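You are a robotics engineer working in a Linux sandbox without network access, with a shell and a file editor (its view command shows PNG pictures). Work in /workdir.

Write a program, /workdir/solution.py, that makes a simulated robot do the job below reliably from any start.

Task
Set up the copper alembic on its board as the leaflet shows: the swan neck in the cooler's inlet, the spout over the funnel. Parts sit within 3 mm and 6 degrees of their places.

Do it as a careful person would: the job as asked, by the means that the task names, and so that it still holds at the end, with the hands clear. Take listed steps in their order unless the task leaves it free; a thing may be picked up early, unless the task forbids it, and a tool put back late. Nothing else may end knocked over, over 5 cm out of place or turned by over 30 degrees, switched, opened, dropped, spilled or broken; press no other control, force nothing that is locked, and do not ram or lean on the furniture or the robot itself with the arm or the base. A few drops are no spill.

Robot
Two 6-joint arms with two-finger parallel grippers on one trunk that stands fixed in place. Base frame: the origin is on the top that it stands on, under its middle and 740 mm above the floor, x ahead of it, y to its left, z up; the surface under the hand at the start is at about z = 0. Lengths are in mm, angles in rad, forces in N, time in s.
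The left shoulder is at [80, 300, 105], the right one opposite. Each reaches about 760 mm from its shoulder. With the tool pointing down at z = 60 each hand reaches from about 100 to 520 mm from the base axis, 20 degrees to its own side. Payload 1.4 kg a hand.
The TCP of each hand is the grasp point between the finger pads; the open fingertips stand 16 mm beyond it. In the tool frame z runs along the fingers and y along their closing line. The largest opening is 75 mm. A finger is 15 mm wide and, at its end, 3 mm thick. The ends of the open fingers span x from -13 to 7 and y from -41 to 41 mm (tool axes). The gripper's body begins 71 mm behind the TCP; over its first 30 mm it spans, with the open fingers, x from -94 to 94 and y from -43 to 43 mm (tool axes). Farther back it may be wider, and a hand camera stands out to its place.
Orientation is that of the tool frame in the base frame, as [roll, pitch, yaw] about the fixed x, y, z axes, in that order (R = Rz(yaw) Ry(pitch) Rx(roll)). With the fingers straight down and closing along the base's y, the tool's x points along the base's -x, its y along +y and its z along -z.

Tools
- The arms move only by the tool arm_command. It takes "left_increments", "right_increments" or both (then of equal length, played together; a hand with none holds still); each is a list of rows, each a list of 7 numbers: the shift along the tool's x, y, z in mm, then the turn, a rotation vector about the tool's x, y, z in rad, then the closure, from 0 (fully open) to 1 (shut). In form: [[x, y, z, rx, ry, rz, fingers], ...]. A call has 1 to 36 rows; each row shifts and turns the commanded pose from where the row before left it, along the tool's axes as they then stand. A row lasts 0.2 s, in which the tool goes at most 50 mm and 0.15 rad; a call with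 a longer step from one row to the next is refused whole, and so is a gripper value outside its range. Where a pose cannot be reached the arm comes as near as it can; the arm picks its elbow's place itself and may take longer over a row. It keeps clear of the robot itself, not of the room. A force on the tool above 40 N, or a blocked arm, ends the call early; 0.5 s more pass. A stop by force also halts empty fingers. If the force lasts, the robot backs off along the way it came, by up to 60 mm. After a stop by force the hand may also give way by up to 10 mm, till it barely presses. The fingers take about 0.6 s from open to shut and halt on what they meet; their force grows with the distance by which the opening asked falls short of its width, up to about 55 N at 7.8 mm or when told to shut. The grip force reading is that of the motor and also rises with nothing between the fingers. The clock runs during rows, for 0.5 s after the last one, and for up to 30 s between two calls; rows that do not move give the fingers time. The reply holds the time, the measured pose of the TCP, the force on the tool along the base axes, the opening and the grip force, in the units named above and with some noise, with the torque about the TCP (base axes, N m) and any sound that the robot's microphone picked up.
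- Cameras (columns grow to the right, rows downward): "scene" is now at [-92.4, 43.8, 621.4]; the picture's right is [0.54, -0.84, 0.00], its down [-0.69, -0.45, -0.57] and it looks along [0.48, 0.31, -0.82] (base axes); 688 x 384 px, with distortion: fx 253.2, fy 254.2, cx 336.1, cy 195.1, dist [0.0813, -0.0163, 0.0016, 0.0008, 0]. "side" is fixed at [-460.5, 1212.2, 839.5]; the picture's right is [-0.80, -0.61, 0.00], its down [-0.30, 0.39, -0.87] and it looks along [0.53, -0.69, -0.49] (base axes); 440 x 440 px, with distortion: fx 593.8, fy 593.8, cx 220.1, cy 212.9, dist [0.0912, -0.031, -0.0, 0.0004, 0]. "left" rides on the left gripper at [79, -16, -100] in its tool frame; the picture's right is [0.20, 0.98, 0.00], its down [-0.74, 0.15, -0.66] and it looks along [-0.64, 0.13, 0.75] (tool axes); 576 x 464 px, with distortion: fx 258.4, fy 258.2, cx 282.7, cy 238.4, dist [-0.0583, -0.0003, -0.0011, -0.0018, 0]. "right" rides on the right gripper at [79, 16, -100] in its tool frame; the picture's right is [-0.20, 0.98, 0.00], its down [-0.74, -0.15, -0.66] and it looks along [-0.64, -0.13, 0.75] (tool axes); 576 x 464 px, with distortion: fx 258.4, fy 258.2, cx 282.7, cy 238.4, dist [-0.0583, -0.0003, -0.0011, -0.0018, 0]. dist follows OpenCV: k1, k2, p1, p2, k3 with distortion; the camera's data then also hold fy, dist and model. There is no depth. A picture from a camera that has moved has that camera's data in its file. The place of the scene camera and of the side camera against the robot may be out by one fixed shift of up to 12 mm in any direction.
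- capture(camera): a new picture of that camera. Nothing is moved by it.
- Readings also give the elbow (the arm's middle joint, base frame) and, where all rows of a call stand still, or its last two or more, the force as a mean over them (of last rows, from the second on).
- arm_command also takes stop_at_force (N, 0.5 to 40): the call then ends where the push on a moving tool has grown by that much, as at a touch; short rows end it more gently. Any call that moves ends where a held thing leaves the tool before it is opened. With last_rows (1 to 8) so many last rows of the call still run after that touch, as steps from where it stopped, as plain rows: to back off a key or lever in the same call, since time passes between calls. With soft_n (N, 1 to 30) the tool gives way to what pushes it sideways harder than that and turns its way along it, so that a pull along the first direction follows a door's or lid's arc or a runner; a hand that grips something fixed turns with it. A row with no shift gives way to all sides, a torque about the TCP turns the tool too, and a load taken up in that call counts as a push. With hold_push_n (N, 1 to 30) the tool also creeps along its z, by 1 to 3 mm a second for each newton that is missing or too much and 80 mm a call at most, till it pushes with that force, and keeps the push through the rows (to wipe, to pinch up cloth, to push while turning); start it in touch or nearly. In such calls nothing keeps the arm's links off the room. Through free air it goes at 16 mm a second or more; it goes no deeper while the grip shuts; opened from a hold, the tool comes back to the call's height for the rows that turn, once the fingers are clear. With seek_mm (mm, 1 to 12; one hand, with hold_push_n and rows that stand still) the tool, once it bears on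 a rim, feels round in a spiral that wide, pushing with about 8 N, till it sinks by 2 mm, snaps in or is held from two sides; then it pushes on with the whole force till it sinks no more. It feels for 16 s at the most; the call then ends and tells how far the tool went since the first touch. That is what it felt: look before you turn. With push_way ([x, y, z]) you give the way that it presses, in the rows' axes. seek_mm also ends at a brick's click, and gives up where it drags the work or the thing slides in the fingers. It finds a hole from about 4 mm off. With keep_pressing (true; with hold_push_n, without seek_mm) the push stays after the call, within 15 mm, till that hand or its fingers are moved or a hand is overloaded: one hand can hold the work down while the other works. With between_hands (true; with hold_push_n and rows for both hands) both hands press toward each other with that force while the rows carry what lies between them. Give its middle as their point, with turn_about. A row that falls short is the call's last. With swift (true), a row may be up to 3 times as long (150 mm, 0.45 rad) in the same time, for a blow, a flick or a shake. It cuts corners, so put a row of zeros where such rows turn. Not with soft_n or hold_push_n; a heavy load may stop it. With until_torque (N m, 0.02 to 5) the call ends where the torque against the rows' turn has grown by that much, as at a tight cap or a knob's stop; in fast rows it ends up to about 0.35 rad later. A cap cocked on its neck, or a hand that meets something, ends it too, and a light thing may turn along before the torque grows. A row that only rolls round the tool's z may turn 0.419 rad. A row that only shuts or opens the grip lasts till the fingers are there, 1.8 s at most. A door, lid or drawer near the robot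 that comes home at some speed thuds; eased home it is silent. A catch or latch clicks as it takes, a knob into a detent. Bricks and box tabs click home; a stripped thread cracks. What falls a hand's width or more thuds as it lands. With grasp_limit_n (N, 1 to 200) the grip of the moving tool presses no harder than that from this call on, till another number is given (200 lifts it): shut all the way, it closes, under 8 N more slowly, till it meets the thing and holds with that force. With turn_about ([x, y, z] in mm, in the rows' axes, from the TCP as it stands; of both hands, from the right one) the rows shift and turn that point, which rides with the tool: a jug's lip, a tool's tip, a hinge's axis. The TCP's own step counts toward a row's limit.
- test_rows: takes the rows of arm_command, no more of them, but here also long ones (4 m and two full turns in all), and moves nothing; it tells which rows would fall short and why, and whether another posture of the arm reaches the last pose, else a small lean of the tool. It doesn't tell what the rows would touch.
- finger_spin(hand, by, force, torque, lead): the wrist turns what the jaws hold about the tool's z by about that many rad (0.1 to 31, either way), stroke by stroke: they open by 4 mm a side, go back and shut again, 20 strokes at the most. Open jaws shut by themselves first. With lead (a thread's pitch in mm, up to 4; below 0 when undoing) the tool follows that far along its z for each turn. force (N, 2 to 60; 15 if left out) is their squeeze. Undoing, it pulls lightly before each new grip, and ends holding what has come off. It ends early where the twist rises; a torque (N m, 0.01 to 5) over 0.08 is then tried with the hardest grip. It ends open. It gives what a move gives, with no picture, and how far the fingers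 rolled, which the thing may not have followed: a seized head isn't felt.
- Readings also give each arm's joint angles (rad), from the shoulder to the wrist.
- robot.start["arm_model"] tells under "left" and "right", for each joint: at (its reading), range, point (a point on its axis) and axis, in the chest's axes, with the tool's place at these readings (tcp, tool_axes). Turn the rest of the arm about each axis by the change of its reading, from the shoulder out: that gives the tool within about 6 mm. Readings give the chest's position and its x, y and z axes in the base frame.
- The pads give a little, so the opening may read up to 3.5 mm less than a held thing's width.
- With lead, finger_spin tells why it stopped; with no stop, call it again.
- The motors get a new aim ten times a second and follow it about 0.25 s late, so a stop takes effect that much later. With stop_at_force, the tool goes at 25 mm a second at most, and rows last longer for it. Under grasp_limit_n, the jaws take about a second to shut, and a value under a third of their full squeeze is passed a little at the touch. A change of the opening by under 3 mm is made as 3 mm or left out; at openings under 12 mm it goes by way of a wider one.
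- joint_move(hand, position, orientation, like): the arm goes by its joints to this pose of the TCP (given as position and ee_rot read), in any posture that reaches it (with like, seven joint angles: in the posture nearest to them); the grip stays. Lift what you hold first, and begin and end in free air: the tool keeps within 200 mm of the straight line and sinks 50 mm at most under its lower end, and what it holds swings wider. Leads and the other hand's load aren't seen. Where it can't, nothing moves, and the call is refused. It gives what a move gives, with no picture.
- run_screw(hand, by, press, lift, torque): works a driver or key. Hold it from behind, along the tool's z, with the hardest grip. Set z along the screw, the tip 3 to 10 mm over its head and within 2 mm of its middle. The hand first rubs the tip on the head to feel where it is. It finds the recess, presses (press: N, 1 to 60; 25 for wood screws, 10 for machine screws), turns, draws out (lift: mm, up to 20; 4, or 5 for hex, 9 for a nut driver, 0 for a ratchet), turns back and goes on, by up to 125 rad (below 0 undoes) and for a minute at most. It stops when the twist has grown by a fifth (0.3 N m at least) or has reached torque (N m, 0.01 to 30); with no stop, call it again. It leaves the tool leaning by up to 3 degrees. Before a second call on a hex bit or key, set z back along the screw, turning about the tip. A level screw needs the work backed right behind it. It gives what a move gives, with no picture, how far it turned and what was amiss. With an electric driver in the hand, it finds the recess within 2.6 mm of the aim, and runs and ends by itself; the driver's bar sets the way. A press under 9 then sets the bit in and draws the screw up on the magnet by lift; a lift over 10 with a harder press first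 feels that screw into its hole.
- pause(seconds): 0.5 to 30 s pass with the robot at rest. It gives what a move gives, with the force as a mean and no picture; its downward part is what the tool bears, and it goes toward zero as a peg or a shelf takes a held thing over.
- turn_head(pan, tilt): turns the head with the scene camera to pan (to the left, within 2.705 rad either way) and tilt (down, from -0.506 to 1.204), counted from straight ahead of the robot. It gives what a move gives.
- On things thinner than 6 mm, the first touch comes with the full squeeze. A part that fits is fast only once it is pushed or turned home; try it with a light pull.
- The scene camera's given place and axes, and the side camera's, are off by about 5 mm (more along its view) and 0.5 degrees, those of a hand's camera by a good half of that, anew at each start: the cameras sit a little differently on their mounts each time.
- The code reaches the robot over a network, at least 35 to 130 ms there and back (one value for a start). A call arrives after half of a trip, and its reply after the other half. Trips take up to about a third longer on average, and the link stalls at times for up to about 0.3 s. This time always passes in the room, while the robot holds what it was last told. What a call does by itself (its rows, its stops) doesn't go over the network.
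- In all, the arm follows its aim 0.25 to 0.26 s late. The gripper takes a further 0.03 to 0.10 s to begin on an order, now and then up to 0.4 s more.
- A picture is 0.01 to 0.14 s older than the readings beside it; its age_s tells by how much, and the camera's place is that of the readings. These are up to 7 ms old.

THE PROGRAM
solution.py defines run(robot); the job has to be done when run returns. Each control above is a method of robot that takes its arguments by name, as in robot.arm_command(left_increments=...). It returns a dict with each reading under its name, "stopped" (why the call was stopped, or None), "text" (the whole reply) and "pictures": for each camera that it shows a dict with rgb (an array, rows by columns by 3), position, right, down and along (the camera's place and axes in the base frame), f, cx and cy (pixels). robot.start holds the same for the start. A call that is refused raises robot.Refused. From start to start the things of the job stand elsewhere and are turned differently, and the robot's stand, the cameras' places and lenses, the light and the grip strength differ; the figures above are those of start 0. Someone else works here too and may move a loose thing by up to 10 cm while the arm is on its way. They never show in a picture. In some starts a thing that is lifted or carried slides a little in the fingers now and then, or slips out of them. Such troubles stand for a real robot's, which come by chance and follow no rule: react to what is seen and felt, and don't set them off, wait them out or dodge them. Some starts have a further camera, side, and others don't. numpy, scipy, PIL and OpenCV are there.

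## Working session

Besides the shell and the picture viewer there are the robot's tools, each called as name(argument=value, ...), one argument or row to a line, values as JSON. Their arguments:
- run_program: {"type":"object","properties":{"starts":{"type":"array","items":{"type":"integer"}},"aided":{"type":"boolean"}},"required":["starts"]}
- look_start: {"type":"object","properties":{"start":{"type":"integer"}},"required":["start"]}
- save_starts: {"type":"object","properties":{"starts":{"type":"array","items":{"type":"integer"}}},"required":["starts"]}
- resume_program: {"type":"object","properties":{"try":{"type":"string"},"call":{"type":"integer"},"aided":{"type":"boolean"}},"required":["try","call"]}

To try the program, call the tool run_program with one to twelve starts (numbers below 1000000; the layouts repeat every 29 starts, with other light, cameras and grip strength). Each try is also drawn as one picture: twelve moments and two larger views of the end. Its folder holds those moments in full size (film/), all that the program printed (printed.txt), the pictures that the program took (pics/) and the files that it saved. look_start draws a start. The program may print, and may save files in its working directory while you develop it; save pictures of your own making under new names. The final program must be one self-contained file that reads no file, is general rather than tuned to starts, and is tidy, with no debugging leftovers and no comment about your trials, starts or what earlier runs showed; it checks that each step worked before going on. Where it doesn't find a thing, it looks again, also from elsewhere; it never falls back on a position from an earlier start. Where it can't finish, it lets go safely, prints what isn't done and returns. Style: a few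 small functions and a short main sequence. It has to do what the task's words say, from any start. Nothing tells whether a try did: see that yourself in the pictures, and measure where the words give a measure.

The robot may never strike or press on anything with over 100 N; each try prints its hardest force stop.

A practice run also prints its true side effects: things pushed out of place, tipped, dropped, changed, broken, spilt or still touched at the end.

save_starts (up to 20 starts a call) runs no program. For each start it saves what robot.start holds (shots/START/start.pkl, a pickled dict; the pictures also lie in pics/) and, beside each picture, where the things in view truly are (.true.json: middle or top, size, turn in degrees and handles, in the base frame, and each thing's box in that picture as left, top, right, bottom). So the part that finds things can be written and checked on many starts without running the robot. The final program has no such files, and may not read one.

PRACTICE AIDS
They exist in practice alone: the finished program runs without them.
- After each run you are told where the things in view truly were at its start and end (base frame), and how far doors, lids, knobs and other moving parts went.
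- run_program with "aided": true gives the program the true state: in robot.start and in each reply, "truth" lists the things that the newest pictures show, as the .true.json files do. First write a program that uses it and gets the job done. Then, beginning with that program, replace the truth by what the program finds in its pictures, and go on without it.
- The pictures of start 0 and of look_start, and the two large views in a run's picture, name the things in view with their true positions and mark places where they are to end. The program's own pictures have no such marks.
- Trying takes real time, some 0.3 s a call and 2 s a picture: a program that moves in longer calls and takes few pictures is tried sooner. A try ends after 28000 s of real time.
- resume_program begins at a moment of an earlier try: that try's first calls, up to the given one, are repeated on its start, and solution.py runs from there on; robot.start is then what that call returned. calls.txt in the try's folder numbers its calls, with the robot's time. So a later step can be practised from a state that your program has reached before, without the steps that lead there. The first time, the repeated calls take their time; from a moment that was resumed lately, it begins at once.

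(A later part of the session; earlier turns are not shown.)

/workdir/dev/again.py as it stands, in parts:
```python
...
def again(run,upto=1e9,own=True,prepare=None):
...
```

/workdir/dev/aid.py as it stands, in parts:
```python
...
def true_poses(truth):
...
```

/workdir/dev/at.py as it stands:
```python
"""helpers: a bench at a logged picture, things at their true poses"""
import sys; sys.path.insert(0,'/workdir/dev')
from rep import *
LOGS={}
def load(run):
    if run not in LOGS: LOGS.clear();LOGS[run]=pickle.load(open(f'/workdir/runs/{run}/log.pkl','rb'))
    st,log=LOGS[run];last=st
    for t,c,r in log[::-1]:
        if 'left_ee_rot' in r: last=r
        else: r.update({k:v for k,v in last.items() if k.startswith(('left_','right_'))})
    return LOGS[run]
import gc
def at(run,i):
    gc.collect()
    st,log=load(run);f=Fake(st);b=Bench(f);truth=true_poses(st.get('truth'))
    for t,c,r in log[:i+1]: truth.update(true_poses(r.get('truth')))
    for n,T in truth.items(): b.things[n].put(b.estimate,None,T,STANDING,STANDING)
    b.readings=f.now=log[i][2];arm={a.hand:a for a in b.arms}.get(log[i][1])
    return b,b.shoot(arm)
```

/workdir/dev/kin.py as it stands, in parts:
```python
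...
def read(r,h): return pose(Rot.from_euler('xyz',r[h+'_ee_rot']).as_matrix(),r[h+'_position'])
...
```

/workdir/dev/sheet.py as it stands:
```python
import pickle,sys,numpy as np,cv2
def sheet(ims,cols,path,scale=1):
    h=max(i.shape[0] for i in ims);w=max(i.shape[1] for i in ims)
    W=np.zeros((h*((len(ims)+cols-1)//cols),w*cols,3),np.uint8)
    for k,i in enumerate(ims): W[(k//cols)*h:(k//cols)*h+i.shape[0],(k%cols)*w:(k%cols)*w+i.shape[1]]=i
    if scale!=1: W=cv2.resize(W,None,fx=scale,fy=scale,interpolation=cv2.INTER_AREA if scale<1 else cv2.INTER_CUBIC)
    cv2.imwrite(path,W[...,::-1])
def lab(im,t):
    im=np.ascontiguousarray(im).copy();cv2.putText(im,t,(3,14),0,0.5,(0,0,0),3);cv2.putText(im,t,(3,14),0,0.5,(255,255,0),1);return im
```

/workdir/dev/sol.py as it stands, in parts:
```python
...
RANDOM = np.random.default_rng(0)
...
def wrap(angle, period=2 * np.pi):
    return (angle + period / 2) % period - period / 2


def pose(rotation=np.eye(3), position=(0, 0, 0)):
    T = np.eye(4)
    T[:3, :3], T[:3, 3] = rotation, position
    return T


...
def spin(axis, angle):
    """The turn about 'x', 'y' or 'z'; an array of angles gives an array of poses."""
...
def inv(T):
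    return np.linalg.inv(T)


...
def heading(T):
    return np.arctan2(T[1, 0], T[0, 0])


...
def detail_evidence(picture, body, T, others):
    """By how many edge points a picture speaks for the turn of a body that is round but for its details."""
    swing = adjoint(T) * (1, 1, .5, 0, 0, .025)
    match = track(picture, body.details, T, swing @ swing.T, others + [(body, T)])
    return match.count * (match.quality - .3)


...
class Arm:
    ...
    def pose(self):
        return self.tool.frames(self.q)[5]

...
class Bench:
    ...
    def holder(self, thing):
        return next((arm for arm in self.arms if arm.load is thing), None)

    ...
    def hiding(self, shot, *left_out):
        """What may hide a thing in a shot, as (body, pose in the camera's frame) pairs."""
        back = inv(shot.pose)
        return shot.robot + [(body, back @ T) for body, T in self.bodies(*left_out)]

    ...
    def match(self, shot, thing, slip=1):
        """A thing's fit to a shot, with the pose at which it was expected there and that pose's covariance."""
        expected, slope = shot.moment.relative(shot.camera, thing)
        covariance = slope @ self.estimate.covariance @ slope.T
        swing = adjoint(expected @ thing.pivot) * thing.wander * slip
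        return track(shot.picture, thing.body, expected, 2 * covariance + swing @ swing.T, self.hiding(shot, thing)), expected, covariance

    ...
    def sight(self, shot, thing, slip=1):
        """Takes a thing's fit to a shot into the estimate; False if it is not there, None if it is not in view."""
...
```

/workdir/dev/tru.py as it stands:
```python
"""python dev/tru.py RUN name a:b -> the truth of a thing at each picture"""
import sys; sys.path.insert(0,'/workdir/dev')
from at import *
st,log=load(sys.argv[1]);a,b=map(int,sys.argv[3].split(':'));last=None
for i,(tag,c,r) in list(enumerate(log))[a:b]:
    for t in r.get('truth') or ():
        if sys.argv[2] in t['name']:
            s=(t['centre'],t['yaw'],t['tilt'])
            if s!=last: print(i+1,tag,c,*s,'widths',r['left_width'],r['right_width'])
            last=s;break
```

```bash
cd /workdir && cat src/03_parts.py; grep -h "DONE" runs/034_*/trace.txt | awk '{$1=$1};1' | cut -c1-120 | sort -k2,2 | head -70
```

```text
# ---------------------------------------------------------------- the things of the job

@dataclass(frozen=True)
class Grip:
    """Where the pads meet a part: their middle in its frame, the width there, and the opening to come with."""
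    y: float
    z: float
    width: float
    opening: float = 75.
    merit: float = 1.
    roll: float = 0.                # the closing line's angle to the level


@dataclass(eq=False)
class Kind:
    """What is known of a thing beforehand."""
    body: Body
    symmetry: int = 1               # how many turns about the upright look the same; 0 if it is round
    support: str = None             # the thing on which it is to sit,
    seat: tuple = None              # where on that,
    depth: float = 0.               # and how deep it enters there
    grips: tuple = ()
    squeeze: float = 40.
    holds: tuple = ()               # further grips for when it has fallen over
    stances: tuple = (shift(),)     # the poses in which it can rest on the table
    feet: tuple = ((0, 0, 0),)      # the points that have to meet their places
    home: tuple = None              # the rest in which it is kept, and its pose there
    facing: bool = False            # whether it always faces the robot
    stray: float = 600.             # how far to the side of the board it is looked for
    twins: int = 1                  # how many turns only its details tell apart
    mirrors: bool = False           # whether it mirrors the table, so that its edges are faint

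    @cached_property
    def fallen(self):
        """The poses in which it comes to rest on its side or head."""
        skin = np.vstack([shape.skin(2) for shape in self.body.shapes])
        poses = spin('y', np.radians(np.c_[0:181:1.5])) @ self.turns(120 // (self.symmetry or 1))
        lowest = (poses[..., 2, :3] @ skin[ConvexHull(skin).vertices].T).min(-1)
        height = poses[..., 2, :3] @ skin.mean(0) - lowest
        stable = height == minimum_filter(height, 11, mode=('nearest', 'wrap'))
        stable[:15], stable[-1, 1:] = False, False
        return tuple(shift(z=-z) @ T for z, T in zip(lowest[stable], poses[stable]))

    def turns(self, count):
        """So many turns about its axis that its symmetry tells apart."""
        return spin('z', np.arange(count) * 2 * np.pi / count / self.symmetry if self.symmetry else np.zeros(1))


def turned(tone, *numbers):
    return Lathe(tone, np.reshape(numbers, (-1, 2)))


BOARD_TOP = 23.
ANY = 'blue brass copper dark grey wood'
LEGS = [(42 * np.cos(angle), 42 * np.sin(angle)) for angle in np.radians([30, 150, 270])]
HOLES = [(-70, 20, 26, 8), (75, 20, 12.3, 14), (75, -37, 21, 8)] + [(x - 70, y + 20, 4.2, 12) for x, y in LEGS]
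STEPS = [Block('table', box((x - 8, x + 8), ys, (0, z))) for x in (0, 65)
         for ys, z in (((-93, -57), 160), ((-57, -7), 122), ((-7, 43), 84), ((43, 93), 46))]
PEGS = [Pipe('table', 3, [(x, y, z), (x, y, z + 21)]) for x in (0, 65) for y, z in ((-75, 160), (-32, 122))]
PHIALS = [Pipe(ANY, radius, [(x, y, low), (x, y, high)]) for x in (-185, -123, -61) for y in (0, 60, 120, 180)
          for radius, low, high in ((13.7, 3, 46), (9.8, 60, 74))]
TRAY = Block('copper wood', box((-203, 13), (230, 522), (0, 20.5)))
CARD = [(x + thickness, y, z) for x, z in ((-96, 0), (39, 265)) for thickness in (0, 3) for y in (-210, 210)]

KINDS = {
    'board': Kind(Body(Block('wood', box((-135, 135), (-75, 75), (0, BOARD_TOP)), HOLES)), twins=2),
    'leaflet': Kind(Body(Block('grey', CARD)), facing=True, stray=250),
    'other kit': Kind(Body(*STEPS, *PEGS, *PHIALS, TRAY, Block('table', np.add(CARD, (170, 370, 0)))), facing=True, stray=750),
    'helmet rest': Kind(Body(Block('wood brass', box((-80, 80), (-33, 33), (0, 40)))), 2),
    'glass rest': Kind(Body(Block('wood brass', box((-55, 55), (-25, 25), (0, 40)))), 2),
    'burner': Kind(
        Body(turned('grey', 0, 0, 23.4, 0, 24.9, 1.5, 24.9, 26.1, 21.4, 31.6, 18.3, 33.6, 8.9, 36.3, 8.9, 42.2, 3.1, 44.7, 3.1, 50.5, 1.9, 52.2, 0, 52.2)),
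        0, 'board', (-70, 20, 15), 8, (Grip(0, 28, 50, 70), Grip(0, 28, 50, 61, .5), Grip(0, 52, 18, 32, .25)),
        holds=(Grip(0, 14, 50, 70),), mirrors=True),
    'tripod': Kind(
        Body(turned('dark', 33.2, 76, 33.2, 72.2, 46.8, 72.2, 46.8, 80, 33.2, 80, 33.2, 76),
             *[Pipe('dark grey', 3.3, [(x, y, 2), (x, y, 72)]) for x, y in LEGS]),
        3, 'board', (-70, 20, 11), 12, (Grip(39, 77, 16, 42), Grip(-39, 77, 16, 42)), 60,
        (Grip(41, 76, 8, 36, .6, np.pi / 2), Grip(-42, 35, 6.6, 36, .4)), feet=[(x, y, 0) for x, y in LEGS], twins=24),
    'pot': Kind(
        Body(turned('copper', 0, 0, 28, 0, 31.4, 3.1, 31.4, 8.1, 41.8, 8.1, 45.5, 14, 49.1, 24, 50.4, 30, 50.2, 36, 49.2, 42, 47.7, 48,
                    44.8, 53, 41.6, 58, 36.1, 64.6, 27.8, 70.2, 27.8, 91.8, 25.5, 91.8, 25.5, 10, 0, 10)),
        0, 'tripod', (0, 0, 72), 8, (Grip(0, 90, 55),), holds=(Grip(0, 82, 55), Grip(0, 0, 63, merit=.5))),
    'sieve': Kind(
        Body(turned('brass', 0, 0, 20.8, 0, 23.6, 3, 23.6, 16, 27.5, 16, 27.5, 19, 2.9, 19, 2.9, 30, 6.8, 30, 6.8, 41, 5.4, 42, 0, 42)),
        0, 'pot', (0, 0, 76), 16, (Grip(0, 39.5, 14, 44),), holds=(Grip(0, 14, 55, merit=.6),)),
    'column': Kind(
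        Body(turned('copper', 23.2, 40, 23.2, 12, 29, 12, 29, 0, 32.4, 0, 32.4, 16, 25.9, 22, 25.9, 62.2, 23.2, 62.2, 23.2, 40)),
        0, 'pot', (0, 0, 83), 12, (Grip(0, 50, 52),), holds=(Grip(0, 36, 52), Grip(0, 10, 65, merit=.5))),
    'pillar': Kind(
        Body(turned('wood copper brass', 0, 0, 10.3, 0, 11.7, 1.5, 11.7, 14.5, 15.8, 14.5, 15.8, 22.6, 10.9, 33.4, 12.8, 58, 11, 83.7, 16, 92, 16, 104, 0, 104),
             turned('brass', 0, 103.5, 7.9, 103.5, 7.9, 114.5, 6.4, 116, 0, 116)),
        0, 'board', (75, 20, 9), 14, (Grip(0, 102, 32, 62),), holds=(Grip(0, 58, 25, 55),), home=('helmet rest', shift(55, 0, 26))),
    'bottle': Kind(
        Body(turned('blue dark', 0, 0, 19.8, 0, 19.8, 37.2, 8.9, 49.3, 8.9, 59.7, 6.1, 59.7, 6.1, 30, 0, 30)),
        0, 'board', (75, -37, 15), 8, (Grip(0, 32, 40, 68), Grip(0, 32, 40, 53, .5), Grip(0, 61, 18, 32, .3)),
        holds=(Grip(0, 18, 40, 68),)),
    'funnel': Kind(
        Body(turned('grey', 0, 0, 2.3, 0, 4.1, 1.6, 4.1, 20.5, 9, 20.5, 9, 23.7, 19.2, 36.7, 19.2, 44.2, 17.2, 44.2, 17.2, 37, 2, 23.5, 0, 23.5)),
        0, 'bottle', (0, 0, 40), 20, (Grip(0, 44, 38, 64),), 20, (Grip(0, 39, 38, 64), Grip(0, 6, 8.2, 36, .6)), (),
        home=('glass rest', shift(30, 0, 20))),
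    'cooler': Kind(
        Body(turned('copper', 0, 0, 29.4, 0, 29.4, 80.2, 26.4, 80.2, 26.4, 14, 0, 14),
             turned('brass', 0, 82.4, 9, 82.4, 9, 100.3, 7, 100.3, 7, 85, 0, 85),
             Pipe('brass', 2.5, [(0, -28, 28.5), (0, -54.5, 24.5), (0, -57.3, 20), (0, -57.3, 10)])),
        1, 'pillar', (0, 0, 104), 12, (Grip(0, 64, 58),), holds=(Grip(0, 40, 58),), twins=60),
    'helmet': Kind(
        Body(turned('copper', 0, 4, 19, 4, 21.3, 5.8, 21.3, 14, 26.8, 14, 26.8, 17.8, 28.8, 28, 26, 39.6, 20.6, 46, 14.9, 51.6, 10.3, 54.1,
                    10.3, 66, 6.4, 66, 6.4, 10, 0, 10),
             Pipe('copper wood', 3.8, [(20, 0, 35.1), (41, 0, 54.3), (49, 0, 59.3), (58, 0, 59.8), (131, 0, 38.4), (139, 0, 33.9),
                                       (143.9, 0, 27), (145.3, 0, 21.6), (145.3, 0, -10)])),
        1, 'column', (0, 0, 48), 14, (Grip(0, 33, 57), Grip(0, 70, 21, 44)), holds=(Grip(0, 24, 57), Grip(0, 61, 21, 44, .6)),
        stances=(shift(z=-1.8) @ spin('y', -.104), shift(z=19.6) @ spin('y', .045)),
        feet=[(0, 0, 0), (145, 0, -13)], home=('helmet rest', shift(-45, 0, 26) @ spin('z', .436))),
    'thermometer': Kind(
        Body(turned('grey', 0, 45, 3.7, 45, 3.7, 97, 2, 100, 0, 100),
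             turned('copper', 0, 0, 1.6, 0, 2.9, 1, 2.9, 20, 4.9, 20, 6.2, 21.3, 6.2, 32, 8.9, 32, 8.9, 46, 0, 46)),
        0, 'helmet', (0, 0, 34), 32, (Grip(0, 51, 18, 44), Grip(0, 68, 7.4, 40), Grip(0, 92, 7.4, 36, .3)), 15,
        (Grip(0, 40, 18, 44),), (), home=('glass rest', shift(30, 0, 8))),
}
ORDER = ('burner', 'tripod', 'pot', 'sieve', 'column', 'pillar', 'bottle', 'funnel', 'cooler', 'helmet', 'thermometer')
DONE bottle est [ 0.5 -0.1 0.6 -0.1 0.2] true [ 75.6 -37.6 15. ] 1051s unknowns 272
DONE bottle est [ 0.6 -1.2 0.4 -0.9 -0. ] true [ 75. -38. 15.] 1061s unknowns 278
DONE bottle est [-0. -0.3 0.6 -0.3 -0.5] true [ 74.8 -37.9 15. ] 959s unknowns 266
DONE bottle est [-0.1 1.3 0.7 3.9 -2. ] true [ 74. -38.4 15. ] 1209s unknowns 302
DONE bottle est [-0.7 0.1 0.6 -0.6 -0.2] true [ 75.3 -36.2 15. ] 1015s unknowns 272
DONE bottle est [-0.9 0.6 -0.2 0.1 -0.3] true [ 75.2 -36. 15. ] 1062s unknowns 278
DONE burner est [ 0.3 -0.1 -0.2 0. 0.3] true [-68.6 20.3 15. ] 487s unknowns 188
DONE burner est [ 0.3 -0.2 0.2 -0. -0.1] true [-69.2 20.3 15. ] 729s unknowns 206
DONE burner est [ 1. 0.4 0.1 -0. -0.6] true [-69. 20.6 15. ] 564s unknowns 194
DONE burner est [-0.1 0.4 0.1 -0.1 -0. ] true [-70.1 21. 15. ] 609s unknowns 200
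DONE burner est [-0.1 0.7 0.2 0.1 0.1] true [-70. 20. 15.] 528s unknowns 194
DONE burner est [-0.2 0. 0.1 0. 0.1] true [-69.9 19.2 15. ] 515s unknowns 194
DONE column est [ 0.1 0.4 0.2 0.1 -0.1] true [-70. 19. 166.] 905s unknowns 248
DONE column est [ 0.2 -0.3 -0.5 -1.1 0.3] true [-69.6 20.2 166. ] 823s unknowns 242
DONE column est [ 0.4 0.1 -0.2 0.1 -0.1] true [-69.7 20.2 166. ] 862s unknowns 248
DONE column est [ 0.6 -0.8 -0.2 1.6 1. ] true [-70.1 18.7 166. ] 930s unknowns 254
DONE column est [ 0.6 -1. -0.5 0.1 0.1] true [-70. 20. 166.] 921s unknowns 248
DONE column est [-0.6 -0. -1. -0.9 -0.1] true [-69.2 20.3 166. ] 1031s unknowns 266
DONE cooler est [ 0.1 0. 0.2 0.5 -0.6] true [ 73.3 18.2 113. ] 1188s unknowns 332
DONE cooler est [ 0.3 -0.3 0. -0.6 -0.8] true [ 74.3 20.2 113. ] 1236s unknowns 332
DONE cooler est [ 0.4 0.1 0.3 -0.4 -0.1] true [ 74.5 20.8 113. ] 1221s unknowns 338
DONE cooler est [ 0.5 0.7 0.5 0.5 -0.2] true [ 76. 19.9 113. ] 1351s unknowns 356
DONE cooler est [-0. -0.3 -0. -0.8 -0.9] true [ 73.7 20.8 113. ] 1308s unknowns 326
DONE cooler est [-0.6 0.8 0.4 0.7 -0.1] true [ 74.9 20. 113. ] 1217s unknowns 338
DONE funnel est [ 0.1 -0.8 -0.3 -0.1 0. ] true [ 74. -38.4 55. ] 1277s unknowns 320
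DONE funnel est [ 0.1 0.3 -0.4 0.1 0.3] true [ 75.2 -36. 55. ] 1126s unknowns 290
DONE funnel est [ 0.2 0.3 -0.6 -0.2 0.1] true [ 75. -37. 55.] 1119s unknowns 290
DONE funnel est [ 0.6 0.5 -0.5 -0. -0.2] true [ 75.4 -35.2 55. ] 1083s unknowns 284
DONE funnel est [-0.1 0.2 -0.7 0.4 0.4] true [ 74.6 -37.6 55. ] 1112s unknowns 284
DONE funnel est [-0.3 0.6 -0.7 0.1 0.2] true [ 74.8 -36.9 55. ] 1023s unknowns 278
DONE helmet est [ 0.1 0.3 0.5 -0.2 -0.1] true [-70.7 19.1 214. ] 1268s unknowns 344
DONE helmet est [ 0.7 0.3 -0. 0.4 0.1] true [-69. 20. 214.] 1428s unknowns 350
DONE helmet est [-0.3 -0.8 1.6 0.3 0.3] true [-70. 18.5 214. ] 1348s unknowns 368
DONE helmet est [-0.6 1.2 0.8 0.4 0.2] true [-69.4 20.4 214. ] 1338s unknowns 374
DONE helmet est [0.3 0.1 0.7 0.2 0.2] true [-69.9 19.8 214. ] 1383s unknowns 362
DONE helmet est [0.4 0.8 2.6 0.5 0.4] true [-68.1 20.6 214. ] 1395s unknowns 380
DONE pillar est [ 0. -1.1 0.3 0.2 0.6] true [75. 20. 9.] 990s unknowns 266
DONE pillar est [ 0.1 -0.8 0.2 0.1 -0. ] true [75.1 20.5 9. ] 932s unknowns 260
DONE pillar est [ 0.2 -0.5 0.3 0.1 0.1] true [74.7 18.6 9. ] 986s unknowns 260
DONE pillar est [ 0.3 1.6 -0.2 -0.1 0.3] true [75.6 20.4 9. ] 1091s unknowns 278
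DONE pillar est [-0.4 -0.1 -0.2 0. 0.2] true [75.8 19.3 9. ] 891s unknowns 254
DONE pillar est [-0.4 -0.6 0.4 0.1 0.2] true [74.2 20.1 9. ] 991s unknowns 266
DONE pot est [ 0.3 -1.3 -0.4 -0.4 -0.3] true [-69.5 19.2 83. ] 689s unknowns 212
DONE pot est [-0. -0.1 0.1 -0.1 -0.3] true [-69.2 20.3 83. ] 892s unknowns 236
DONE pot est [-0.3 -0.1 0.2 0.2 -0.1] true [-69.9 19.2 83. ] 719s unknowns 218
DONE pot est [-0.3 -0.4 -0.1 -0.2 0.2] true [-70. 20. 83.] 803s unknowns 224
DONE pot est [-0.3 0.6 -0.4 0.4 1. ] true [-71.1 19.7 83. ] 776s unknowns 224
DONE pot est [-0.6 -0.7 -0.4 -0. 0.6] true [-70. 19. 83.] 761s unknowns 224
DONE sieve est [ 0.1 -0.3 -0.1 -0.2 0.1] true [-70.1 21. 159. ] 855s unknowns 236
DONE sieve est [ 0.2 0.2 0.1 0.1 -0.1] true [-70. 19. 159.] 838s unknowns 236
DONE sieve est [ 0.2 0.2 0.2 -0.2 -0.2] true [-69.2 20.3 159. ] 956s unknowns 248
DONE sieve est [ 0.4 -0. 0.1 -0.1 0.1] true [-69.7 20.2 159. ] 786s unknowns 230
DONE sieve est [ 0.7 -0.1 0.3 -0.1 -0. ] true [-70.1 19.7 159. ] 840s unknowns 236
DONE sieve est [0.1 0.3 0.3 0. 0. ] true [-69.6 20.2 159. ] 751s unknowns 224
DONE thermometer est [ 0.1 -0.4 0.1 -0.5 0. ] true [-70. 20. 248.] 1320s unknowns 356
DONE thermometer est [ 0.5 -0.5 0. -0.4 0. ] true [-69.6 21.2 248. ] 1378s unknowns 386
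DONE thermometer est [-0. -0.3 0.4 -0.3 0.1] true [-70.8 19.3 248. ] 1422s unknowns 374
DONE thermometer est [-0.2 -0.6 0. -0.3 0.2] true [-70. 19.6 248. ] 1454s unknowns 392
DONE thermometer est [-0.3 -0. -0.2 -0. 0.2] true [-70. 20. 248.] 1517s unknowns 368
DONE thermometer est [0.7 0.4 0.2 0.9 0.1] true [-70.1 19.7 248. ] 1404s unknowns 380
DONE tripod est [ 0.5 0.3 -0.1 -0. -0.1] true [-70. 20. 11.] 666s unknowns 206
DONE tripod est [ 0.6 -0.5 0.1 0.2 0.1] true [-68.6 20.3 11. ] 619s unknowns 200
DONE tripod est [-0. -0.2 0.1 -0. 0. ] true [-69.9 19.2 11. ] 644s unknowns 206
DONE tripod est [-0.3 -0. 0.5 0.1 0.1] true [-70. 20. 11.] 731s unknowns 212
DONE tripod est [-0.4 0. 0.1 0. -0. ] true [-69.9 21. 11. ] 827s unknowns 218
DONE tripod est [-0.7 -0.3 0.2 -0.1 0.1] true [-71.1 19.7 11. ] 697s unknowns 206
```

```bash
cd /workdir && for s in 201 222; do python dev/tru.py 034_start$s coil 0:300 | tail -22; grep -A60 "put cooler" runs/034_start$s/trace.txt | grep -v weak| head -20; done; sed -n 1,200p src/02_shapes.py
```

```text
1 survey scene [284.0, -168.0, 50.0] -179.0 0 widths 75.0 75.0
161 take cooler left [282.0, -164.0, 69.0] -179.0 1 widths 57.2 53.2
162 put cooler left [351.0, 134.0, 205.0] -45.0 2 widths 57.0 53.2
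164 put cooler left [351.0, 144.0, 179.0] -44.0 0 widths 57.0 53.2
166 put cooler left [352.0, 143.0, 163.0] -44.0 0 widths 57.0 53.2
168 put cooler left [352.0, 144.0, 163.0] -44.0 0 widths 73.0 53.2
-- put cooler call 640 pic 161
   plan merit 0.89 False
   side 10.58 height 42.28 2
   side 0.79 height 16.96 2
   side 0.24 height 1.01 2
   release side 0.24 height 1.01 force [2.0, -1.2, -0.5]
   DONE cooler est [ 0.5  0.7  0.5  0.5 -0.2] true [ 76.   19.9 113. ] 1351s unknowns 356
-- take helmet call 668 pic 170
   plan right merit 0.55 tilt 70 Grip(y=0, z=70, width=21, opening=44, merit=1.0, roll=0.0) False
-- put helmet call 685 pic 175
   plan merit 0.78 False
   side 4.46 height 48.01 1
   side 2.53 height 13.55 1
   side 1.89 height 17.72 1
   side 0.60 height 18.30 1
   side 0.97 height 1.17 1
   release side 0.07 height 0.79 force [-0.1, 0.0, -1.3]
   DONE helmet est [0.4 0.8 2.6 0.5 0.4] true [-68.1  20.6 214. ] 1395s unknowns 380
-- take thermometer call 739 pic 182
   plan left merit 0.68 tilt 53 Grip(y=0, z=68, width=7.4, opening=40, merit=1.0, roll=0.0) False
1 survey scene [185.0, -90.0, 50.0] 141.0 0 widths 75.1 75.1
139 take cooler right [182.0, -94.0, 70.0] 141.0 1 widths 67.1 56.3
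140 put cooler right [365.0, -1.0, 208.0] 93.0 1 widths 67.1 56.3
142 put cooler right [365.0, -5.0, 178.0] 95.0 0 widths 67.1 56.3
144 put cooler right [364.0, -3.0, 179.0] 95.0 0 widths 67.1 56.3
146 put cooler right [365.0, -2.0, 163.0] 95.0 1 widths 67.1 56.3
148 put cooler right [364.0, -3.0, 163.0] 96.0 0 widths 67.1 72.4
-- put cooler call 522 pic 139
   plan merit 0.99 False
   side 2.45 height 45.47 2
   side 1.42 height 15.36 2
   side 0.78 height 16.47 2
   side 1.34 height 0.33 2
   release side 0.22 height 0.69 force [0.7, 0.4, -0.8]
   DONE cooler est [ 0.4  0.1  0.3 -0.4 -0.1] true [ 74.5  20.8 113. ] 1221s unknowns 338
-- take helmet call 568 pic 150
   plan right merit 0.44 tilt 21 Grip(y=0, z=70, width=21, opening=44, merit=1.0, roll=0.0) True
-- put helmet call 582 pic 155
   plan merit 0.45 True
   side 7.15 height 53.96 1
   side 0.84 height 18.49 1
   side 1.58 height 0.22 1
   release side 0.51 height 1.45 force [-0.2, 0.0, -2.8]
-- take helmet call 627 pic 160
   plan left merit 0.68 tilt 60 Grip(y=0, z=70, width=21, opening=44, merit=1.0, roll=0.0) False
-- put helmet call 641 pic 165
   plan merit 0.83 False
# ---------------------------------------------------------------- shapes
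# A shape gives the signed distance of points from it, points on its skin, sets of points whose convex hulls
# cover it, and the edges that an eye sees on it. Its tone names the colours that it may show; a shape of the
# table's tone is only an obstacle.

POINT, TANGENT, OUTWARD, RIM, LABEL, WEIGHT, SHAPE = slice(0, 3), slice(3, 6), slice(6, 9), 9, 10, 11, 12


def spread(a, b, step):
    count = max(1, round(norm(b - a) / step))
    return a + np.outer((np.arange(count) + .5) / count, b - a)


def spokes(radius, step):
    angle = np.linspace(0, 2 * np.pi, max(8, int(2 * np.pi * radius / step)), endpoint=False)
    return np.c_[np.cos(angle), np.sin(angle), 0 * angle]


def line_distance(points, line):
    start, run = line[:-1], np.diff(line, axis=0)
    offset = points[..., None, :] - start
    share = np.clip((offset * run).sum(-1) / (run * run).sum(-1), 0, 1)
    return norm(offset - share[..., None] * run).min(-1)


def straight_edge(a, b, outward, rim, label, eye, step):
    tangent = unit(b - a)
    seen = max(norm(np.cross(tangent, unit(eye - a))), .05)
    points = spread(a, b, step / seen)
    rest = np.r_[tangent, outward, rim, label, min(1, norm(b - a) * seen / step)]
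    return np.c_[points, np.tile(rest, (len(points), 1))]


def round_edge(points, spoke, outward, rim, label):
    ones = np.ones(len(points))
    return np.c_[points, spoke[:, [1, 0, 2]] * (-1, 1, 0), outward, rim * ones, label * ones, ones]


class Lathe:
    """A solid of revolution about z. Its profile of (r, z) runs outwards along the bottom, up, and back."""

    def __init__(self, tone, profile):
        self.tone, self.profile = tone, np.array(profile, float)
        self.normals = unit(np.diff(self.profile, axis=0))[:, ::-1] * (1, -1)
        self.low, self.high = np.array([0, self.profile[:, 1].min() - 4]), self.profile.max(0) + 4

    @cached_property
    def table(self):
        grid = np.stack(np.meshgrid(*[np.arange(a, b + 1, .5) for a, b in zip(self.low, self.high)], indexing='ij'), -1)
        r, z, inside = grid[..., 0], grid[..., 1] + 1e-6, False
        for a, b in zip(self.profile, np.roll(self.profile, -1, 0)):
            if a[1] != b[1]:
                inside ^= ((a[1] > z) != (b[1] > z)) & (r < a[0] + (z - a[1]) * (b[0] - a[0]) / (b[1] - a[1]))
        return line_distance(grid, self.profile) * np.where(inside, -1, 1)

    def distance(self, points):
        flat = np.stack([np.hypot(points[..., 0], points[..., 1]), points[..., 2]], -1)
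        near = np.clip(flat, self.low, self.high)
        inner = map_coordinates(self.table, np.moveaxis((near - self.low) * 2, -1, 0), order=1)
        outer = norm(flat - near)
        return np.where(outer > 0, np.maximum(outer + 4, np.hypot(inner, outer)), inner)

    def skin(self, step):
        along = np.r_[0, np.cumsum(norm(np.diff(self.profile, axis=0)))]
        marks = np.arange(step / 2, along[-1], step)
        rings = zip(*[np.interp(marks, along, column) for column in self.profile.T])
        return np.vstack([spokes(r, step) * r + (0, 0, z) for r, z in rings])

    def hulls(self):
        return [np.vstack([spokes(r, r / 3 + 1) * r + (0, 0, z) for r, z in self.profile])]

    def edges(self, eye, step):
        found = []
        for i, (r, z) in enumerate(self.profile[1:-1]):
            spoke, (m, n) = spokes(r, step), self.normals[i:i + 2]
            points, below, above = spoke * r + (0, 0, z), spoke * m[0] + (0, 0, m[1]), spoke * n[0] + (0, 0, n[1])
            front = [((eye - points) * normal).sum(1) > 0 for normal in (below, above)]
            rim = (front[0] != front[1]) & (m[0] * n[1] > m[1] * n[0])
            crease = front[0] & front[1] & (m @ n < .8)
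            found.append(round_edge(points, spoke, unit(below + above), rim, 2 * i + 1)[rim | crease])
        for i, (a, b, n) in enumerate(zip(self.profile, self.profile[1:], self.normals)):
            cosine = (a[0] - n[1] * (eye[2] - a[1]) / n[0]) / (norm(eye[:2]) + 1e-6) if n[0] > .05 else 1
            for sign in (1, -1) if abs(cosine) < 1 else ():
                angle = np.arctan2(eye[1], eye[0]) + sign * np.arccos(cosine)
                lifted = [np.array([r * np.cos(angle), r * np.sin(angle), z]) for r, z in (a, b, n)]
                found.append(straight_edge(*lifted, 1, 2 * i, eye, step))
        return np.vstack(found)


class Pipe:
    """A round rod along a line of points."""

    def __init__(self, tone, radius, line):
        self.tone, self.radius, self.line = tone, radius, np.array(line, float)

    def distance(self, points):
        return line_distance(points, self.line) - self.radius

    def skin(self, step):
        middle = np.vstack([spread(a, b, step) for a, b in zip(self.line, self.line[1:])] + [self.line[-1:]])
        return np.vstack([middle + side * self.radius for side in np.r_[np.eye(3)[:2], -np.eye(3)[:2]]])

    def hulls(self):
        ball = unit(np.array(box(*[(-1, 0, 1)] * 3))) * self.radius
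        return [np.linspace(a + ball, b + ball, 5).reshape(-1, 3) for a, b in zip(self.line, self.line[1:])]

    def edges(self, eye, step):
        found = []
        for i, (a, b) in enumerate(zip(self.line, self.line[1:])):
            tangent = unit(b - a)
            toward = eye - a - (eye - a) @ tangent * tangent
            cosine = min(1, self.radius / norm(toward))
            for sign in (1, -1):
                n = cosine * unit(toward) + sign * np.sqrt(1 - cosine ** 2) * np.cross(tangent, unit(toward))
                found.append(straight_edge(a + self.radius * n, b + self.radius * n, n, 1, i, eye, step))
        return np.vstack(found)


class Block:
    """The convex hull of some corners, with round holes (x, y, radius, depth) in its top."""

    def __init__(self, tone, corners, holes=()):
        hull = ConvexHull(corners)
        self.tone, self.holes, self.corners, self.top = tone, holes, hull.points, hull.points[:, 2].max()
        self.planes, normal = np.unique(hull.equations.round(6), axis=0), hull.equations[:, :3]
        self.lines = [(*hull.points[np.delete(hull.simplices[i], k)], normal[i], normal[j])
                      for i, neighbours in enumerate(hull.neighbors) for k, j in enumerate(neighbours)
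                      if i < j and normal[i] @ normal[j] < .999]

    def distance(self, points):
        distance = (points @ self.planes[:, :3].T + self.planes[:, 3]).max(-1)
        for x, y, radius, depth in self.holes:
            distance = np.maximum(distance, np.minimum(radius - norm(points[..., :2] - (x, y)), points[..., 2] - self.top + depth))
        return distance

    def skin(self, step):
        low, high = self.corners.min(0), self.corners.max(0)
        grid = np.stack(np.meshgrid(*[np.linspace(a, b, int((b - a) / step) + 2) for a, b in zip(low, high)]), -1).reshape(-1, 3)
        heights = grid @ self.planes[:, :3].T + self.planes[:, 3]
        points = grid - heights.max(1, keepdims=True) * self.planes[heights.argmax(1), :3]
        return points[(np.abs(heights.max(1)) < step / 2) & (np.abs(self.distance(points)) < .5)]

    def hulls(self):
        return [np.vstack([np.linspace(a, b, 5) for a, b, _, _ in self.lines])]

    def edges(self, eye, step):
        found = [np.zeros((0, SHAPE))]
        for i, (a, b, m, n) in enumerate(self.lines):
            fronts = int((eye - a) @ m > 0) + int((eye - a) @ n > 0)
            if fronts:
                found.append(straight_edge(a, b, unit(m + n), fronts == 1, i, eye, 1.5 * step))
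        for i, (x, y, radius, _) in enumerate(self.holes if eye[2] > self.top else ()):
            spoke = spokes(radius, step)
            found.append(round_edge(spoke * radius + (x, y, self.top), spoke, unit((0, 0, 1) - spoke), 0, 100 + i))
        return np.vstack(found)


def box(xs, ys, zs):
    return [(x, y, z) for x in xs for y in ys for z in zs]


class Body:
    """Shapes that move together."""

    def __init__(self, *shapes):
        self.shapes = shapes

    @cached_property
    def bounds(self):
        points = np.vstack([shape.corners if isinstance(shape, Block) else shape.skin(2) for shape in self.shapes])
        return points.min(0) - 1, points.max(0) + 1

    @cached_property
    def middle(self):
        return sum(self.bounds) / 2

    @cached_property
    def radius(self):
        return norm(self.bounds[1] - self.middle)

    @cached_property
    def skin(self):
        return np.vstack([shape.skin(9) for shape in self.shapes])

    @cached_property
    def details(self):
        """What is not round about it."""
        return Body(*[shape for shape in self.shapes if not isinstance(shape, Lathe)])

    def distance(self, points, within=50):
        """Signed distances, exact only up to `within`."""
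        distance = norm(points - np.clip(points, *self.bounds))
        near = distance <= within
        if near.any():
            distance[near] = np.min([shape.distance(points[near]) for shape in self.shapes], axis=0)
        return distance

    def edges(self, eye, step):
        found = {i: shape.edges(eye, step) for i, shape in enumerate(self.shapes) if shape.tone != 'table'}
        return np.vstack([np.c_[edges, np.full(len(edges), i)] for i, edges in found.items()])
```

```bash
cd /workdir && ls runs/034_start201 && cat > dev/turns.py <<'E'
import sys,glob,pickle
for d in sorted(glob.glob('/workdir/runs/0[23]*')):
    if int(d.split('/')[-1][:3])<int(sys.argv[1]): continue
    try: st,log=pickle.load(open(d+'/log.pkl','rb'))
    except Exception as e: continue
    t={}
    for _,_,r in log:
        for x in r.get('truth') or (): t[x['name']]=x
    del log
    w=lambda a:(a+180)%360-180
    if 'coil cooler' in t and abs(t['coil cooler']['centre'][2]-163)<3: print(d.split('/')[-1],'cooler',w(t['coil cooler']['yaw']-t['still board']['yaw']),'helmet',w(t['swan neck helmet']['yaw']-t['still board']['yaw']),flush=True)
E
ulimit -v 1900000; timeout 500 python dev/turns.py 23
```

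```text
all.pkl
calls.txt
film
film.png
log.pkl
pics
printed.txt
solution.py
trace.txt
023_start104 cooler 0.0 helmet 0.0
023_start110 cooler 0.0 helmet 0.0
023_start89 cooler 0.0 helmet 0.0
023_start91 cooler 0.0 helmet 1.0
025_start122 cooler 0.0 helmet 0.0
025_start123 cooler 0.0 helmet 0.0
025_start124 cooler 1.0 helmet 12.0
025_start126 cooler 0.0 helmet 0.0
025_start131 cooler -1.0 helmet 0.0
029_start128 cooler 0.0 helmet 0.0
029_start132 cooler 0.0 helmet 1.0
029_start134 cooler -1.0 helmet 0.0
029_start153 cooler 0.0 helmet 1.0
029_start156 cooler 0.0 helmet 0.0
030_start139 cooler -1.0 helmet 0.0
030_start143 cooler 0.0 helmet -6.0
030_start158 cooler 1.0 helmet 0.0
031_start165 cooler -1.0 helmet 0.0
031_start166 cooler 1.0 helmet 1.0
031_start167 cooler 1.0 helmet 0.0
031_start169 cooler 0.0 helmet 1.0
031_start170 cooler 0.0 helmet 0.0
032_start171 cooler 0.0 helmet 1.0
032_start173 cooler 0.0 helmet -1.0
032_start174 cooler 0.0 helmet 0.0
032_start183 cooler 1.0 helmet 0.0
032_start193 cooler 2.0 helmet 0.0
033_start175 cooler -2.0 helmet 0.0
034_start201 cooler -4.0 helmet 1.0
034_start211 cooler 1.0 helmet 1.0
034_start218 cooler -1.0 helmet 0.0
034_start222 cooler 3.0 helmet 1.0
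034_start226 cooler 0.0 helmet 0.0
034_start227 cooler 1.0 helmet 1.0
```

```bash
cd /workdir && cat > dev/turn2.py <<'E'
import sys; sys.path.insert(0,'/workdir/dev')
from again import *
import numpy as np
np.set_printoptions(precision=1,suppress=True,linewidth=200)
run=sys.argv[1];name=sys.argv[2]
st,log=pickle.load(open(f'/workdir/runs/{run}/log.pkl','rb'));TRU=[r.get('truth') for _,_,r in log];del log
def prep(m,robot):
    exec(open('/workdir/dev/aid.py').read().split('class Spy')[0],m.__dict__)
    truth={};sight=m.Bench.sight
    def s(b,shot,thing,slip=1):
        if thing.name!=name: return sight(b,shot,thing,slip)
        for t in TRU[:robot.k]: truth.update(m.true_poses(t))
        st=m.RANDOM.bit_generator.state;out=[]
        for w in (.3,1,5):
            mt=b.match(shot,thing,w)[0];out.append('%d q%.2f %.1f'%(mt.count,mt.quality,np.degrees(m.wrap(m.heading(shot.pose@mt.T)-m.heading(truth[name]),2*np.pi))))
        e=b.match(shot,thing,3);hid=b.hiding(shot,thing);seen=e[0].T@m.spin('z',m.heading(m.inv(e[0].T)@e[1]))
        sc=np.array([m.detail_evidence(shot.picture,thing.body,seen@m.spin('z',t),hid) for t in np.linspace(-.15,.15,7)])
        m.RANDOM.bit_generator.state=st
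        r=sight(b,shot,thing,slip)
        print(robot.calls,robot.k,'held' if b.holder(thing) else '',out,'est err %.1f'%np.degrees(m.wrap(m.heading(b.pose(thing))-m.heading(truth[name]),2*np.pi)),sc,flush=True)
        return r
    m.Bench.sight=s
again(run,int(sys.argv[3]),prepare=prep)
E
export OMP_NUM_THREADS=1 OPENBLAS_NUM_THREADS=1; ulimit -v 1900000; (timeout 560 python dev/turn2.py 034_start201 cooler 670 > /tmp/o1 2>&1 & timeout 560 python dev/turn2.py 034_start222 cooler 570 > /tmp/o2 2>&1; wait); cat /tmp/o1 /tmp/o2
```

```text
23 9  ['139 q0.63 -1.5', '139 q0.63 -1.5', '139 q0.63 -1.5'] est err -1.3 [3.63 4.92 2.9  7.46 4.7  4.49 4.2 ]
23 9  ['96 q0.55 -1.3', '96 q0.55 -1.1', '95 q0.58 1.4'] est err -1.3 [0.68 0.43 1.42 2.85 3.24 3.12 0.77]
23 9  ['132 q0.50 -0.9', '132 q0.50 -0.7', '133 q0.49 -0.1'] est err -1.2 [ 0.34  2.44  2.81  3.64  3.44  2.54 -0.68]
23 9  ['94 q0.58 -1.2', '94 q0.58 -1.2', '94 q0.58 0.4'] est err -1.2 [0.01 1.33 2.01 2.06 2.23 1.18 0.89]
burner: the burner is not seen
burner: stopped in row 5 (left hand): the held thing left the tool; the commanded pose is now the measured one
burner: the burner is not seen
629 158  ['278 q0.44 -1.1', '278 q0.44 -0.7', '271 q0.44 0.0'] est err -0.8 [5.4  6.77 5.27 5.25 6.03 4.55 3.  ]
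631 159  ['381 q0.45 -0.5', '383 q0.45 0.3', '376 q0.46 0.8'] est err 0.6 [7.71 8.07 7.13 7.16 5.47 4.47 5.9 ]
634 160  ['449 q0.48 0.5', '449 q0.48 0.6', '449 q0.48 0.6'] est err 0.6 [6.25 8.44 8.79 7.5  7.14 5.82 4.9 ]
640 161 held ['439 q0.53 0.7', '440 q0.53 0.7', '439 q0.53 0.7'] est err 0.7 [ 7.54  9.87 10.28  9.41  4.27  5.64  1.91]
646 163 held ['429 q0.52 3.9', '437 q0.52 4.0', '436 q0.55 1.3'] est err 3.7 [ 9.16 10.    8.82  7.96  8.7   7.15  1.77]
646 163 held ['119 q0.55 3.6', '121 q0.56 3.3', '121 q0.57 1.6'] est err 3.6 [3.95 6.91 4.79 4.41 4.04 2.15 2.23]
652 165 held ['440 q0.53 4.0', '438 q0.53 4.2', '435 q0.56 1.3'] est err 3.9 [10.28 10.03  8.56  8.89  8.87  7.69 -0.57]
652 165 held ['98 q0.55 3.7', '100 q0.54 3.5', '102 q0.54 1.7'] est err 3.8 [2.84 4.85 5.25 4.89 4.46 4.37 3.94]
660 167 held ['433 q0.54 3.8', '438 q0.53 3.8', '435 q0.55 1.0'] est err 3.7 [5.92 8.57 8.7  8.33 8.16 7.12 2.76]
660 167 held ['97 q0.54 3.5', '93 q0.55 3.1', '97 q0.57 1.2'] est err 3.6 [2.63 4.06 4.74 4.49 1.82 3.04 3.44]
664 169  ['435 q0.53 0.7', '435 q0.53 0.7', '435 q0.53 0.7'] est err 0.7 [2.21 8.17 7.26 5.21 4.67 5.26 2.43]
664 169  ['127 q0.46 0.7', '124 q0.55 1.3', '126 q0.57 1.9'] est err 0.6 [0.4  1.78 8.   4.36 4.71 4.38 2.88]
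end 670
34 12  ['206 q0.67 -1.2', '206 q0.68 -1.2', '206 q0.67 -1.2'] est err -1.5 [4.86 3.52 3.11 2.55 1.22 0.96 0.3 ]
34 12  ['184 q0.54 -1.1', '184 q0.54 -0.8', '182 q0.56 -0.3'] est err -1.1 [2.64 3.11 3.22 4.27 3.91 4.99 5.21]
34 12  ['98 q0.59 -1.1', '98 q0.59 -0.8', '98 q0.60 0.8'] est err -1.1 [0.23 0.5  0.95 1.91 2.13 1.44 0.24]
34 12  ['100 q0.60 -1.2', '100 q0.60 -1.4', '98 q0.62 -3.3'] est err -1.1 [ 0.96  1.94  2.28  2.04  2.92  2.71 -0.35]
510 136  ['229 q0.51 -0.7', '230 q0.52 -0.2', '228 q0.58 -12.2'] est err -0.9 [-0. -0. -0. -0. -0. -0. -0.]
512 137  ['298 q0.54 -1.0', '298 q0.54 -1.0', '298 q0.62 -4.7'] est err -0.9 [-0. -0. -0. -0. -0. -0. -0.]
514 138  ['339 q0.56 -0.7', '339 q0.57 -0.7', '332 q0.62 -9.1'] est err -1.0 [-0. -0. -0. -0. -0. -0. -0.]
522 139 held ['303 q0.59 -0.8', '302 q0.59 -0.8', '302 q0.59 -0.0'] est err -0.8 [-0. -0. -0. -0. -0. -0. -0.]
528 141 held ['306 q0.59 0.1', '301 q0.58 0.1', '302 q0.59 -0.3'] est err 0.1 [-0. -0. -0. -0. -0. -0. -0.]
528 141 held ['182 q0.63 -1.9', '175 q0.62 -1.7', '175 q0.63 -2.2'] est err -1.6 [ 9.44 11.   12.22  7.82  8.82  7.39  6.75]
535 143 held ['302 q0.60 -2.1', '302 q0.60 -2.1', '306 q0.60 -2.1'] est err -2.1 [-0. -0. -0. -0. -0. -0. -0.]
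535 143 held ['211 q0.64 -2.0', '211 q0.61 -3.0', '210 q0.62 -3.6'] est err -2.1 [5.86 6.62 8.36 8.31 9.3  6.92 5.09]
549 145 held ['306 q0.62 -1.8', '304 q0.61 -1.8', '304 q0.61 -1.6'] est err -1.9 [-0. -0. -0. -0. -0. -0. -0.]
549 145 held ['216 q0.64 -1.6', '206 q0.65 -1.4', '209 q0.63 -3.8'] est err -1.7 [7.44 8.07 9.43 9.87 9.88 8.23 6.31]
555 147 held ['300 q0.60 -1.8', '302 q0.60 -1.8', '300 q0.60 -1.7'] est err -1.8 [-0. -0. -0. -0. -0. -0. -0.]
555 147 held ['255 q0.61 -2.2', '247 q0.60 -2.3', '247 q0.60 -2.4'] est err -2.4 [6.28 6.33 7.75 7.41 6.75 7.65 3.93]
563 149  ['328 q0.61 -4.8', '328 q0.62 -4.0', '328 q0.62 -4.1'] est err -3.8 [-0. -0. -0. -0. -0. -0. -0.]
563 149  ['257 q0.65 -2.9', '248 q0.66 -2.9', '249 q0.66 -2.7'] est err -3.2 [2.17 6.12 6.77 7.36 7.87 7.83 6.49]
end 570
```

```bash
cd /workdir && cat dev/sights.py; export OMP_NUM_THREADS=1 OPENBLAS_NUM_THREADS=1; ulimit -v 1900000; timeout 560 python dev/sights.py 034_start222 cooler 525 570 all
```

```text
import sys,time,resource; sys.path.insert(0,'/workdir/dev')
from again import *
import rep,numpy as np
from sheet import sheet
np.set_printoptions(precision=1,suppress=True,linewidth=200)
run,name,first,last=sys.argv[1],sys.argv[2],int(sys.argv[3]),int(sys.argv[4]);cr=[]
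def prep(m,robot):
    sight=m.Bench.sight
    def s(b,shot,t,slip=1):
        if robot.calls<first: return sight(b,shot,t,slip)
        n=len(shot.moment.sightings);old=t.place;r=sight(b,shot,t,slip);T=b.things[name];E=m.inv(b.pose(b.things['board']))@b.pose(T)
        info=''
        if r:
            M=shot.moment.sightings[-1][2];e=m.outline(shot.picture,t.body,M,b.hiding(shot,t));info='n%d'%len(e)
            if t is T or len(sys.argv)>5: cr.append(rep.wcrop(shot.picture,t.body,M,b.hiding(shot,t),330,'%d %s'%(robot.calls,t.name)))
        print(robot.calls,t.name,[a.hand for a in b.arms if a.camera is shot.camera],r,info,'LOOSENED'*(t.place is not old),'->',E[:3,3],np.degrees(E[:2,2]),'play',b.estimate.x[b.estimate.play]*1000 if 0 else '')
        return r
    m.Bench.sight=s
again(run,last,prepare=prep);sheet(cr[:18],6,'/tmp/a.png',1)
528 board ['right'] True n49  -> [ 77.5  17.8 158.7] [-0.3 -0. ] play 
528 board ['left'] True n139  -> [ 77.5  17.8 158.7] [-0.3 -0. ] play 
528 pillar ['right'] True n102  -> [ 77.6  17.8 158.7] [-0.3  0. ] play 
528 pillar ['left'] True n137  -> [ 77.6  17.8 158.7] [-0.3  0. ] play 
528 cooler ['right'] True n300  -> [ 77.7  17.6 158.7] [-0.3  0.1] play 
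528 cooler ['left'] True n175 LOOSENED -> [ 76.9  18.6 158.7] [ 0.  -0.3] play 
535 board ['right'] True n54  -> [ 74.   18.9 128.8] [-0.   0.2] play 
535 board ['left'] True n114  -> [ 74.   18.9 128.8] [-0.   0.2] play 
535 pillar ['right'] True n62  -> [ 73.9  18.8 128.7] [0.  0.2] play 
535 pillar ['left'] True n74  -> [ 73.9  18.8 128.7] [0.  0.2] play 
535 cooler ['right'] True n305  -> [ 74.   18.5 128.6] [-0.   0.3] play 
535 cooler ['left'] True n212 LOOSENED -> [ 73.5  18.8 128.5] [0.2 0. ] play 
549 board ['right'] True n54  -> [ 75.3  20.  129.7] [-0.1  0. ] play 
549 board ['left'] True n113  -> [ 75.3  20.  129.7] [-0.1  0. ] play 
549 pillar ['right'] True n63  -> [ 75.3  20.1 129.7] [-0.1  0. ] play 
549 pillar ['left'] True n73  -> [ 75.3  20.1 129.7] [-0.1  0. ] play 
549 cooler ['right'] True n304  -> [ 75.5  19.8 129.6] [-0.2  0.2] play 
549 cooler ['left'] True n206 LOOSENED -> [ 75.1  20.2 129.5] [-0.1  0. ] play 
555 board ['right'] True n59  -> [ 76.3  18.7 113.7] [ 0.1 -0.3] play 
555 board ['left'] True n116  -> [ 76.3  18.7 113.7] [ 0.1 -0.3] play 
555 pillar ['right'] True n52  -> [ 76.1  18.8 113.5] [ 0.2 -0.3] play 
555 pillar ['left'] True n48  -> [ 76.   18.8 113.6] [ 0.2 -0.3] play 
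555 cooler ['right'] True n302  -> [ 76.3  18.5 113.5] [ 0.  -0.1] play 
555 cooler ['left'] True n247 LOOSENED -> [ 75.8  19.  113.4] [ 0.3 -0.3] play 
563 board ['right'] True n48  -> [ 74.9  19.6 113.1] [0.  0.1] play 
563 board ['left'] True n118  -> [ 74.8  19.6 113.1] [0.  0.1] play 
563 pillar ['right'] True n44  -> [ 74.9  19.6 113.1] [-0.   0.1] play 
563 pillar ['left'] True n48  -> [ 74.9  19.6 113.1] [0.  0.1] play 
563 cooler ['right'] True n328  -> [ 75.8  19.2 113.5] [-0.6  0.9] play 
563 cooler ['left'] True n249 LOOSENED -> [ 75.   19.8 113.4] [-0.1  0.4] play 
end 570
```

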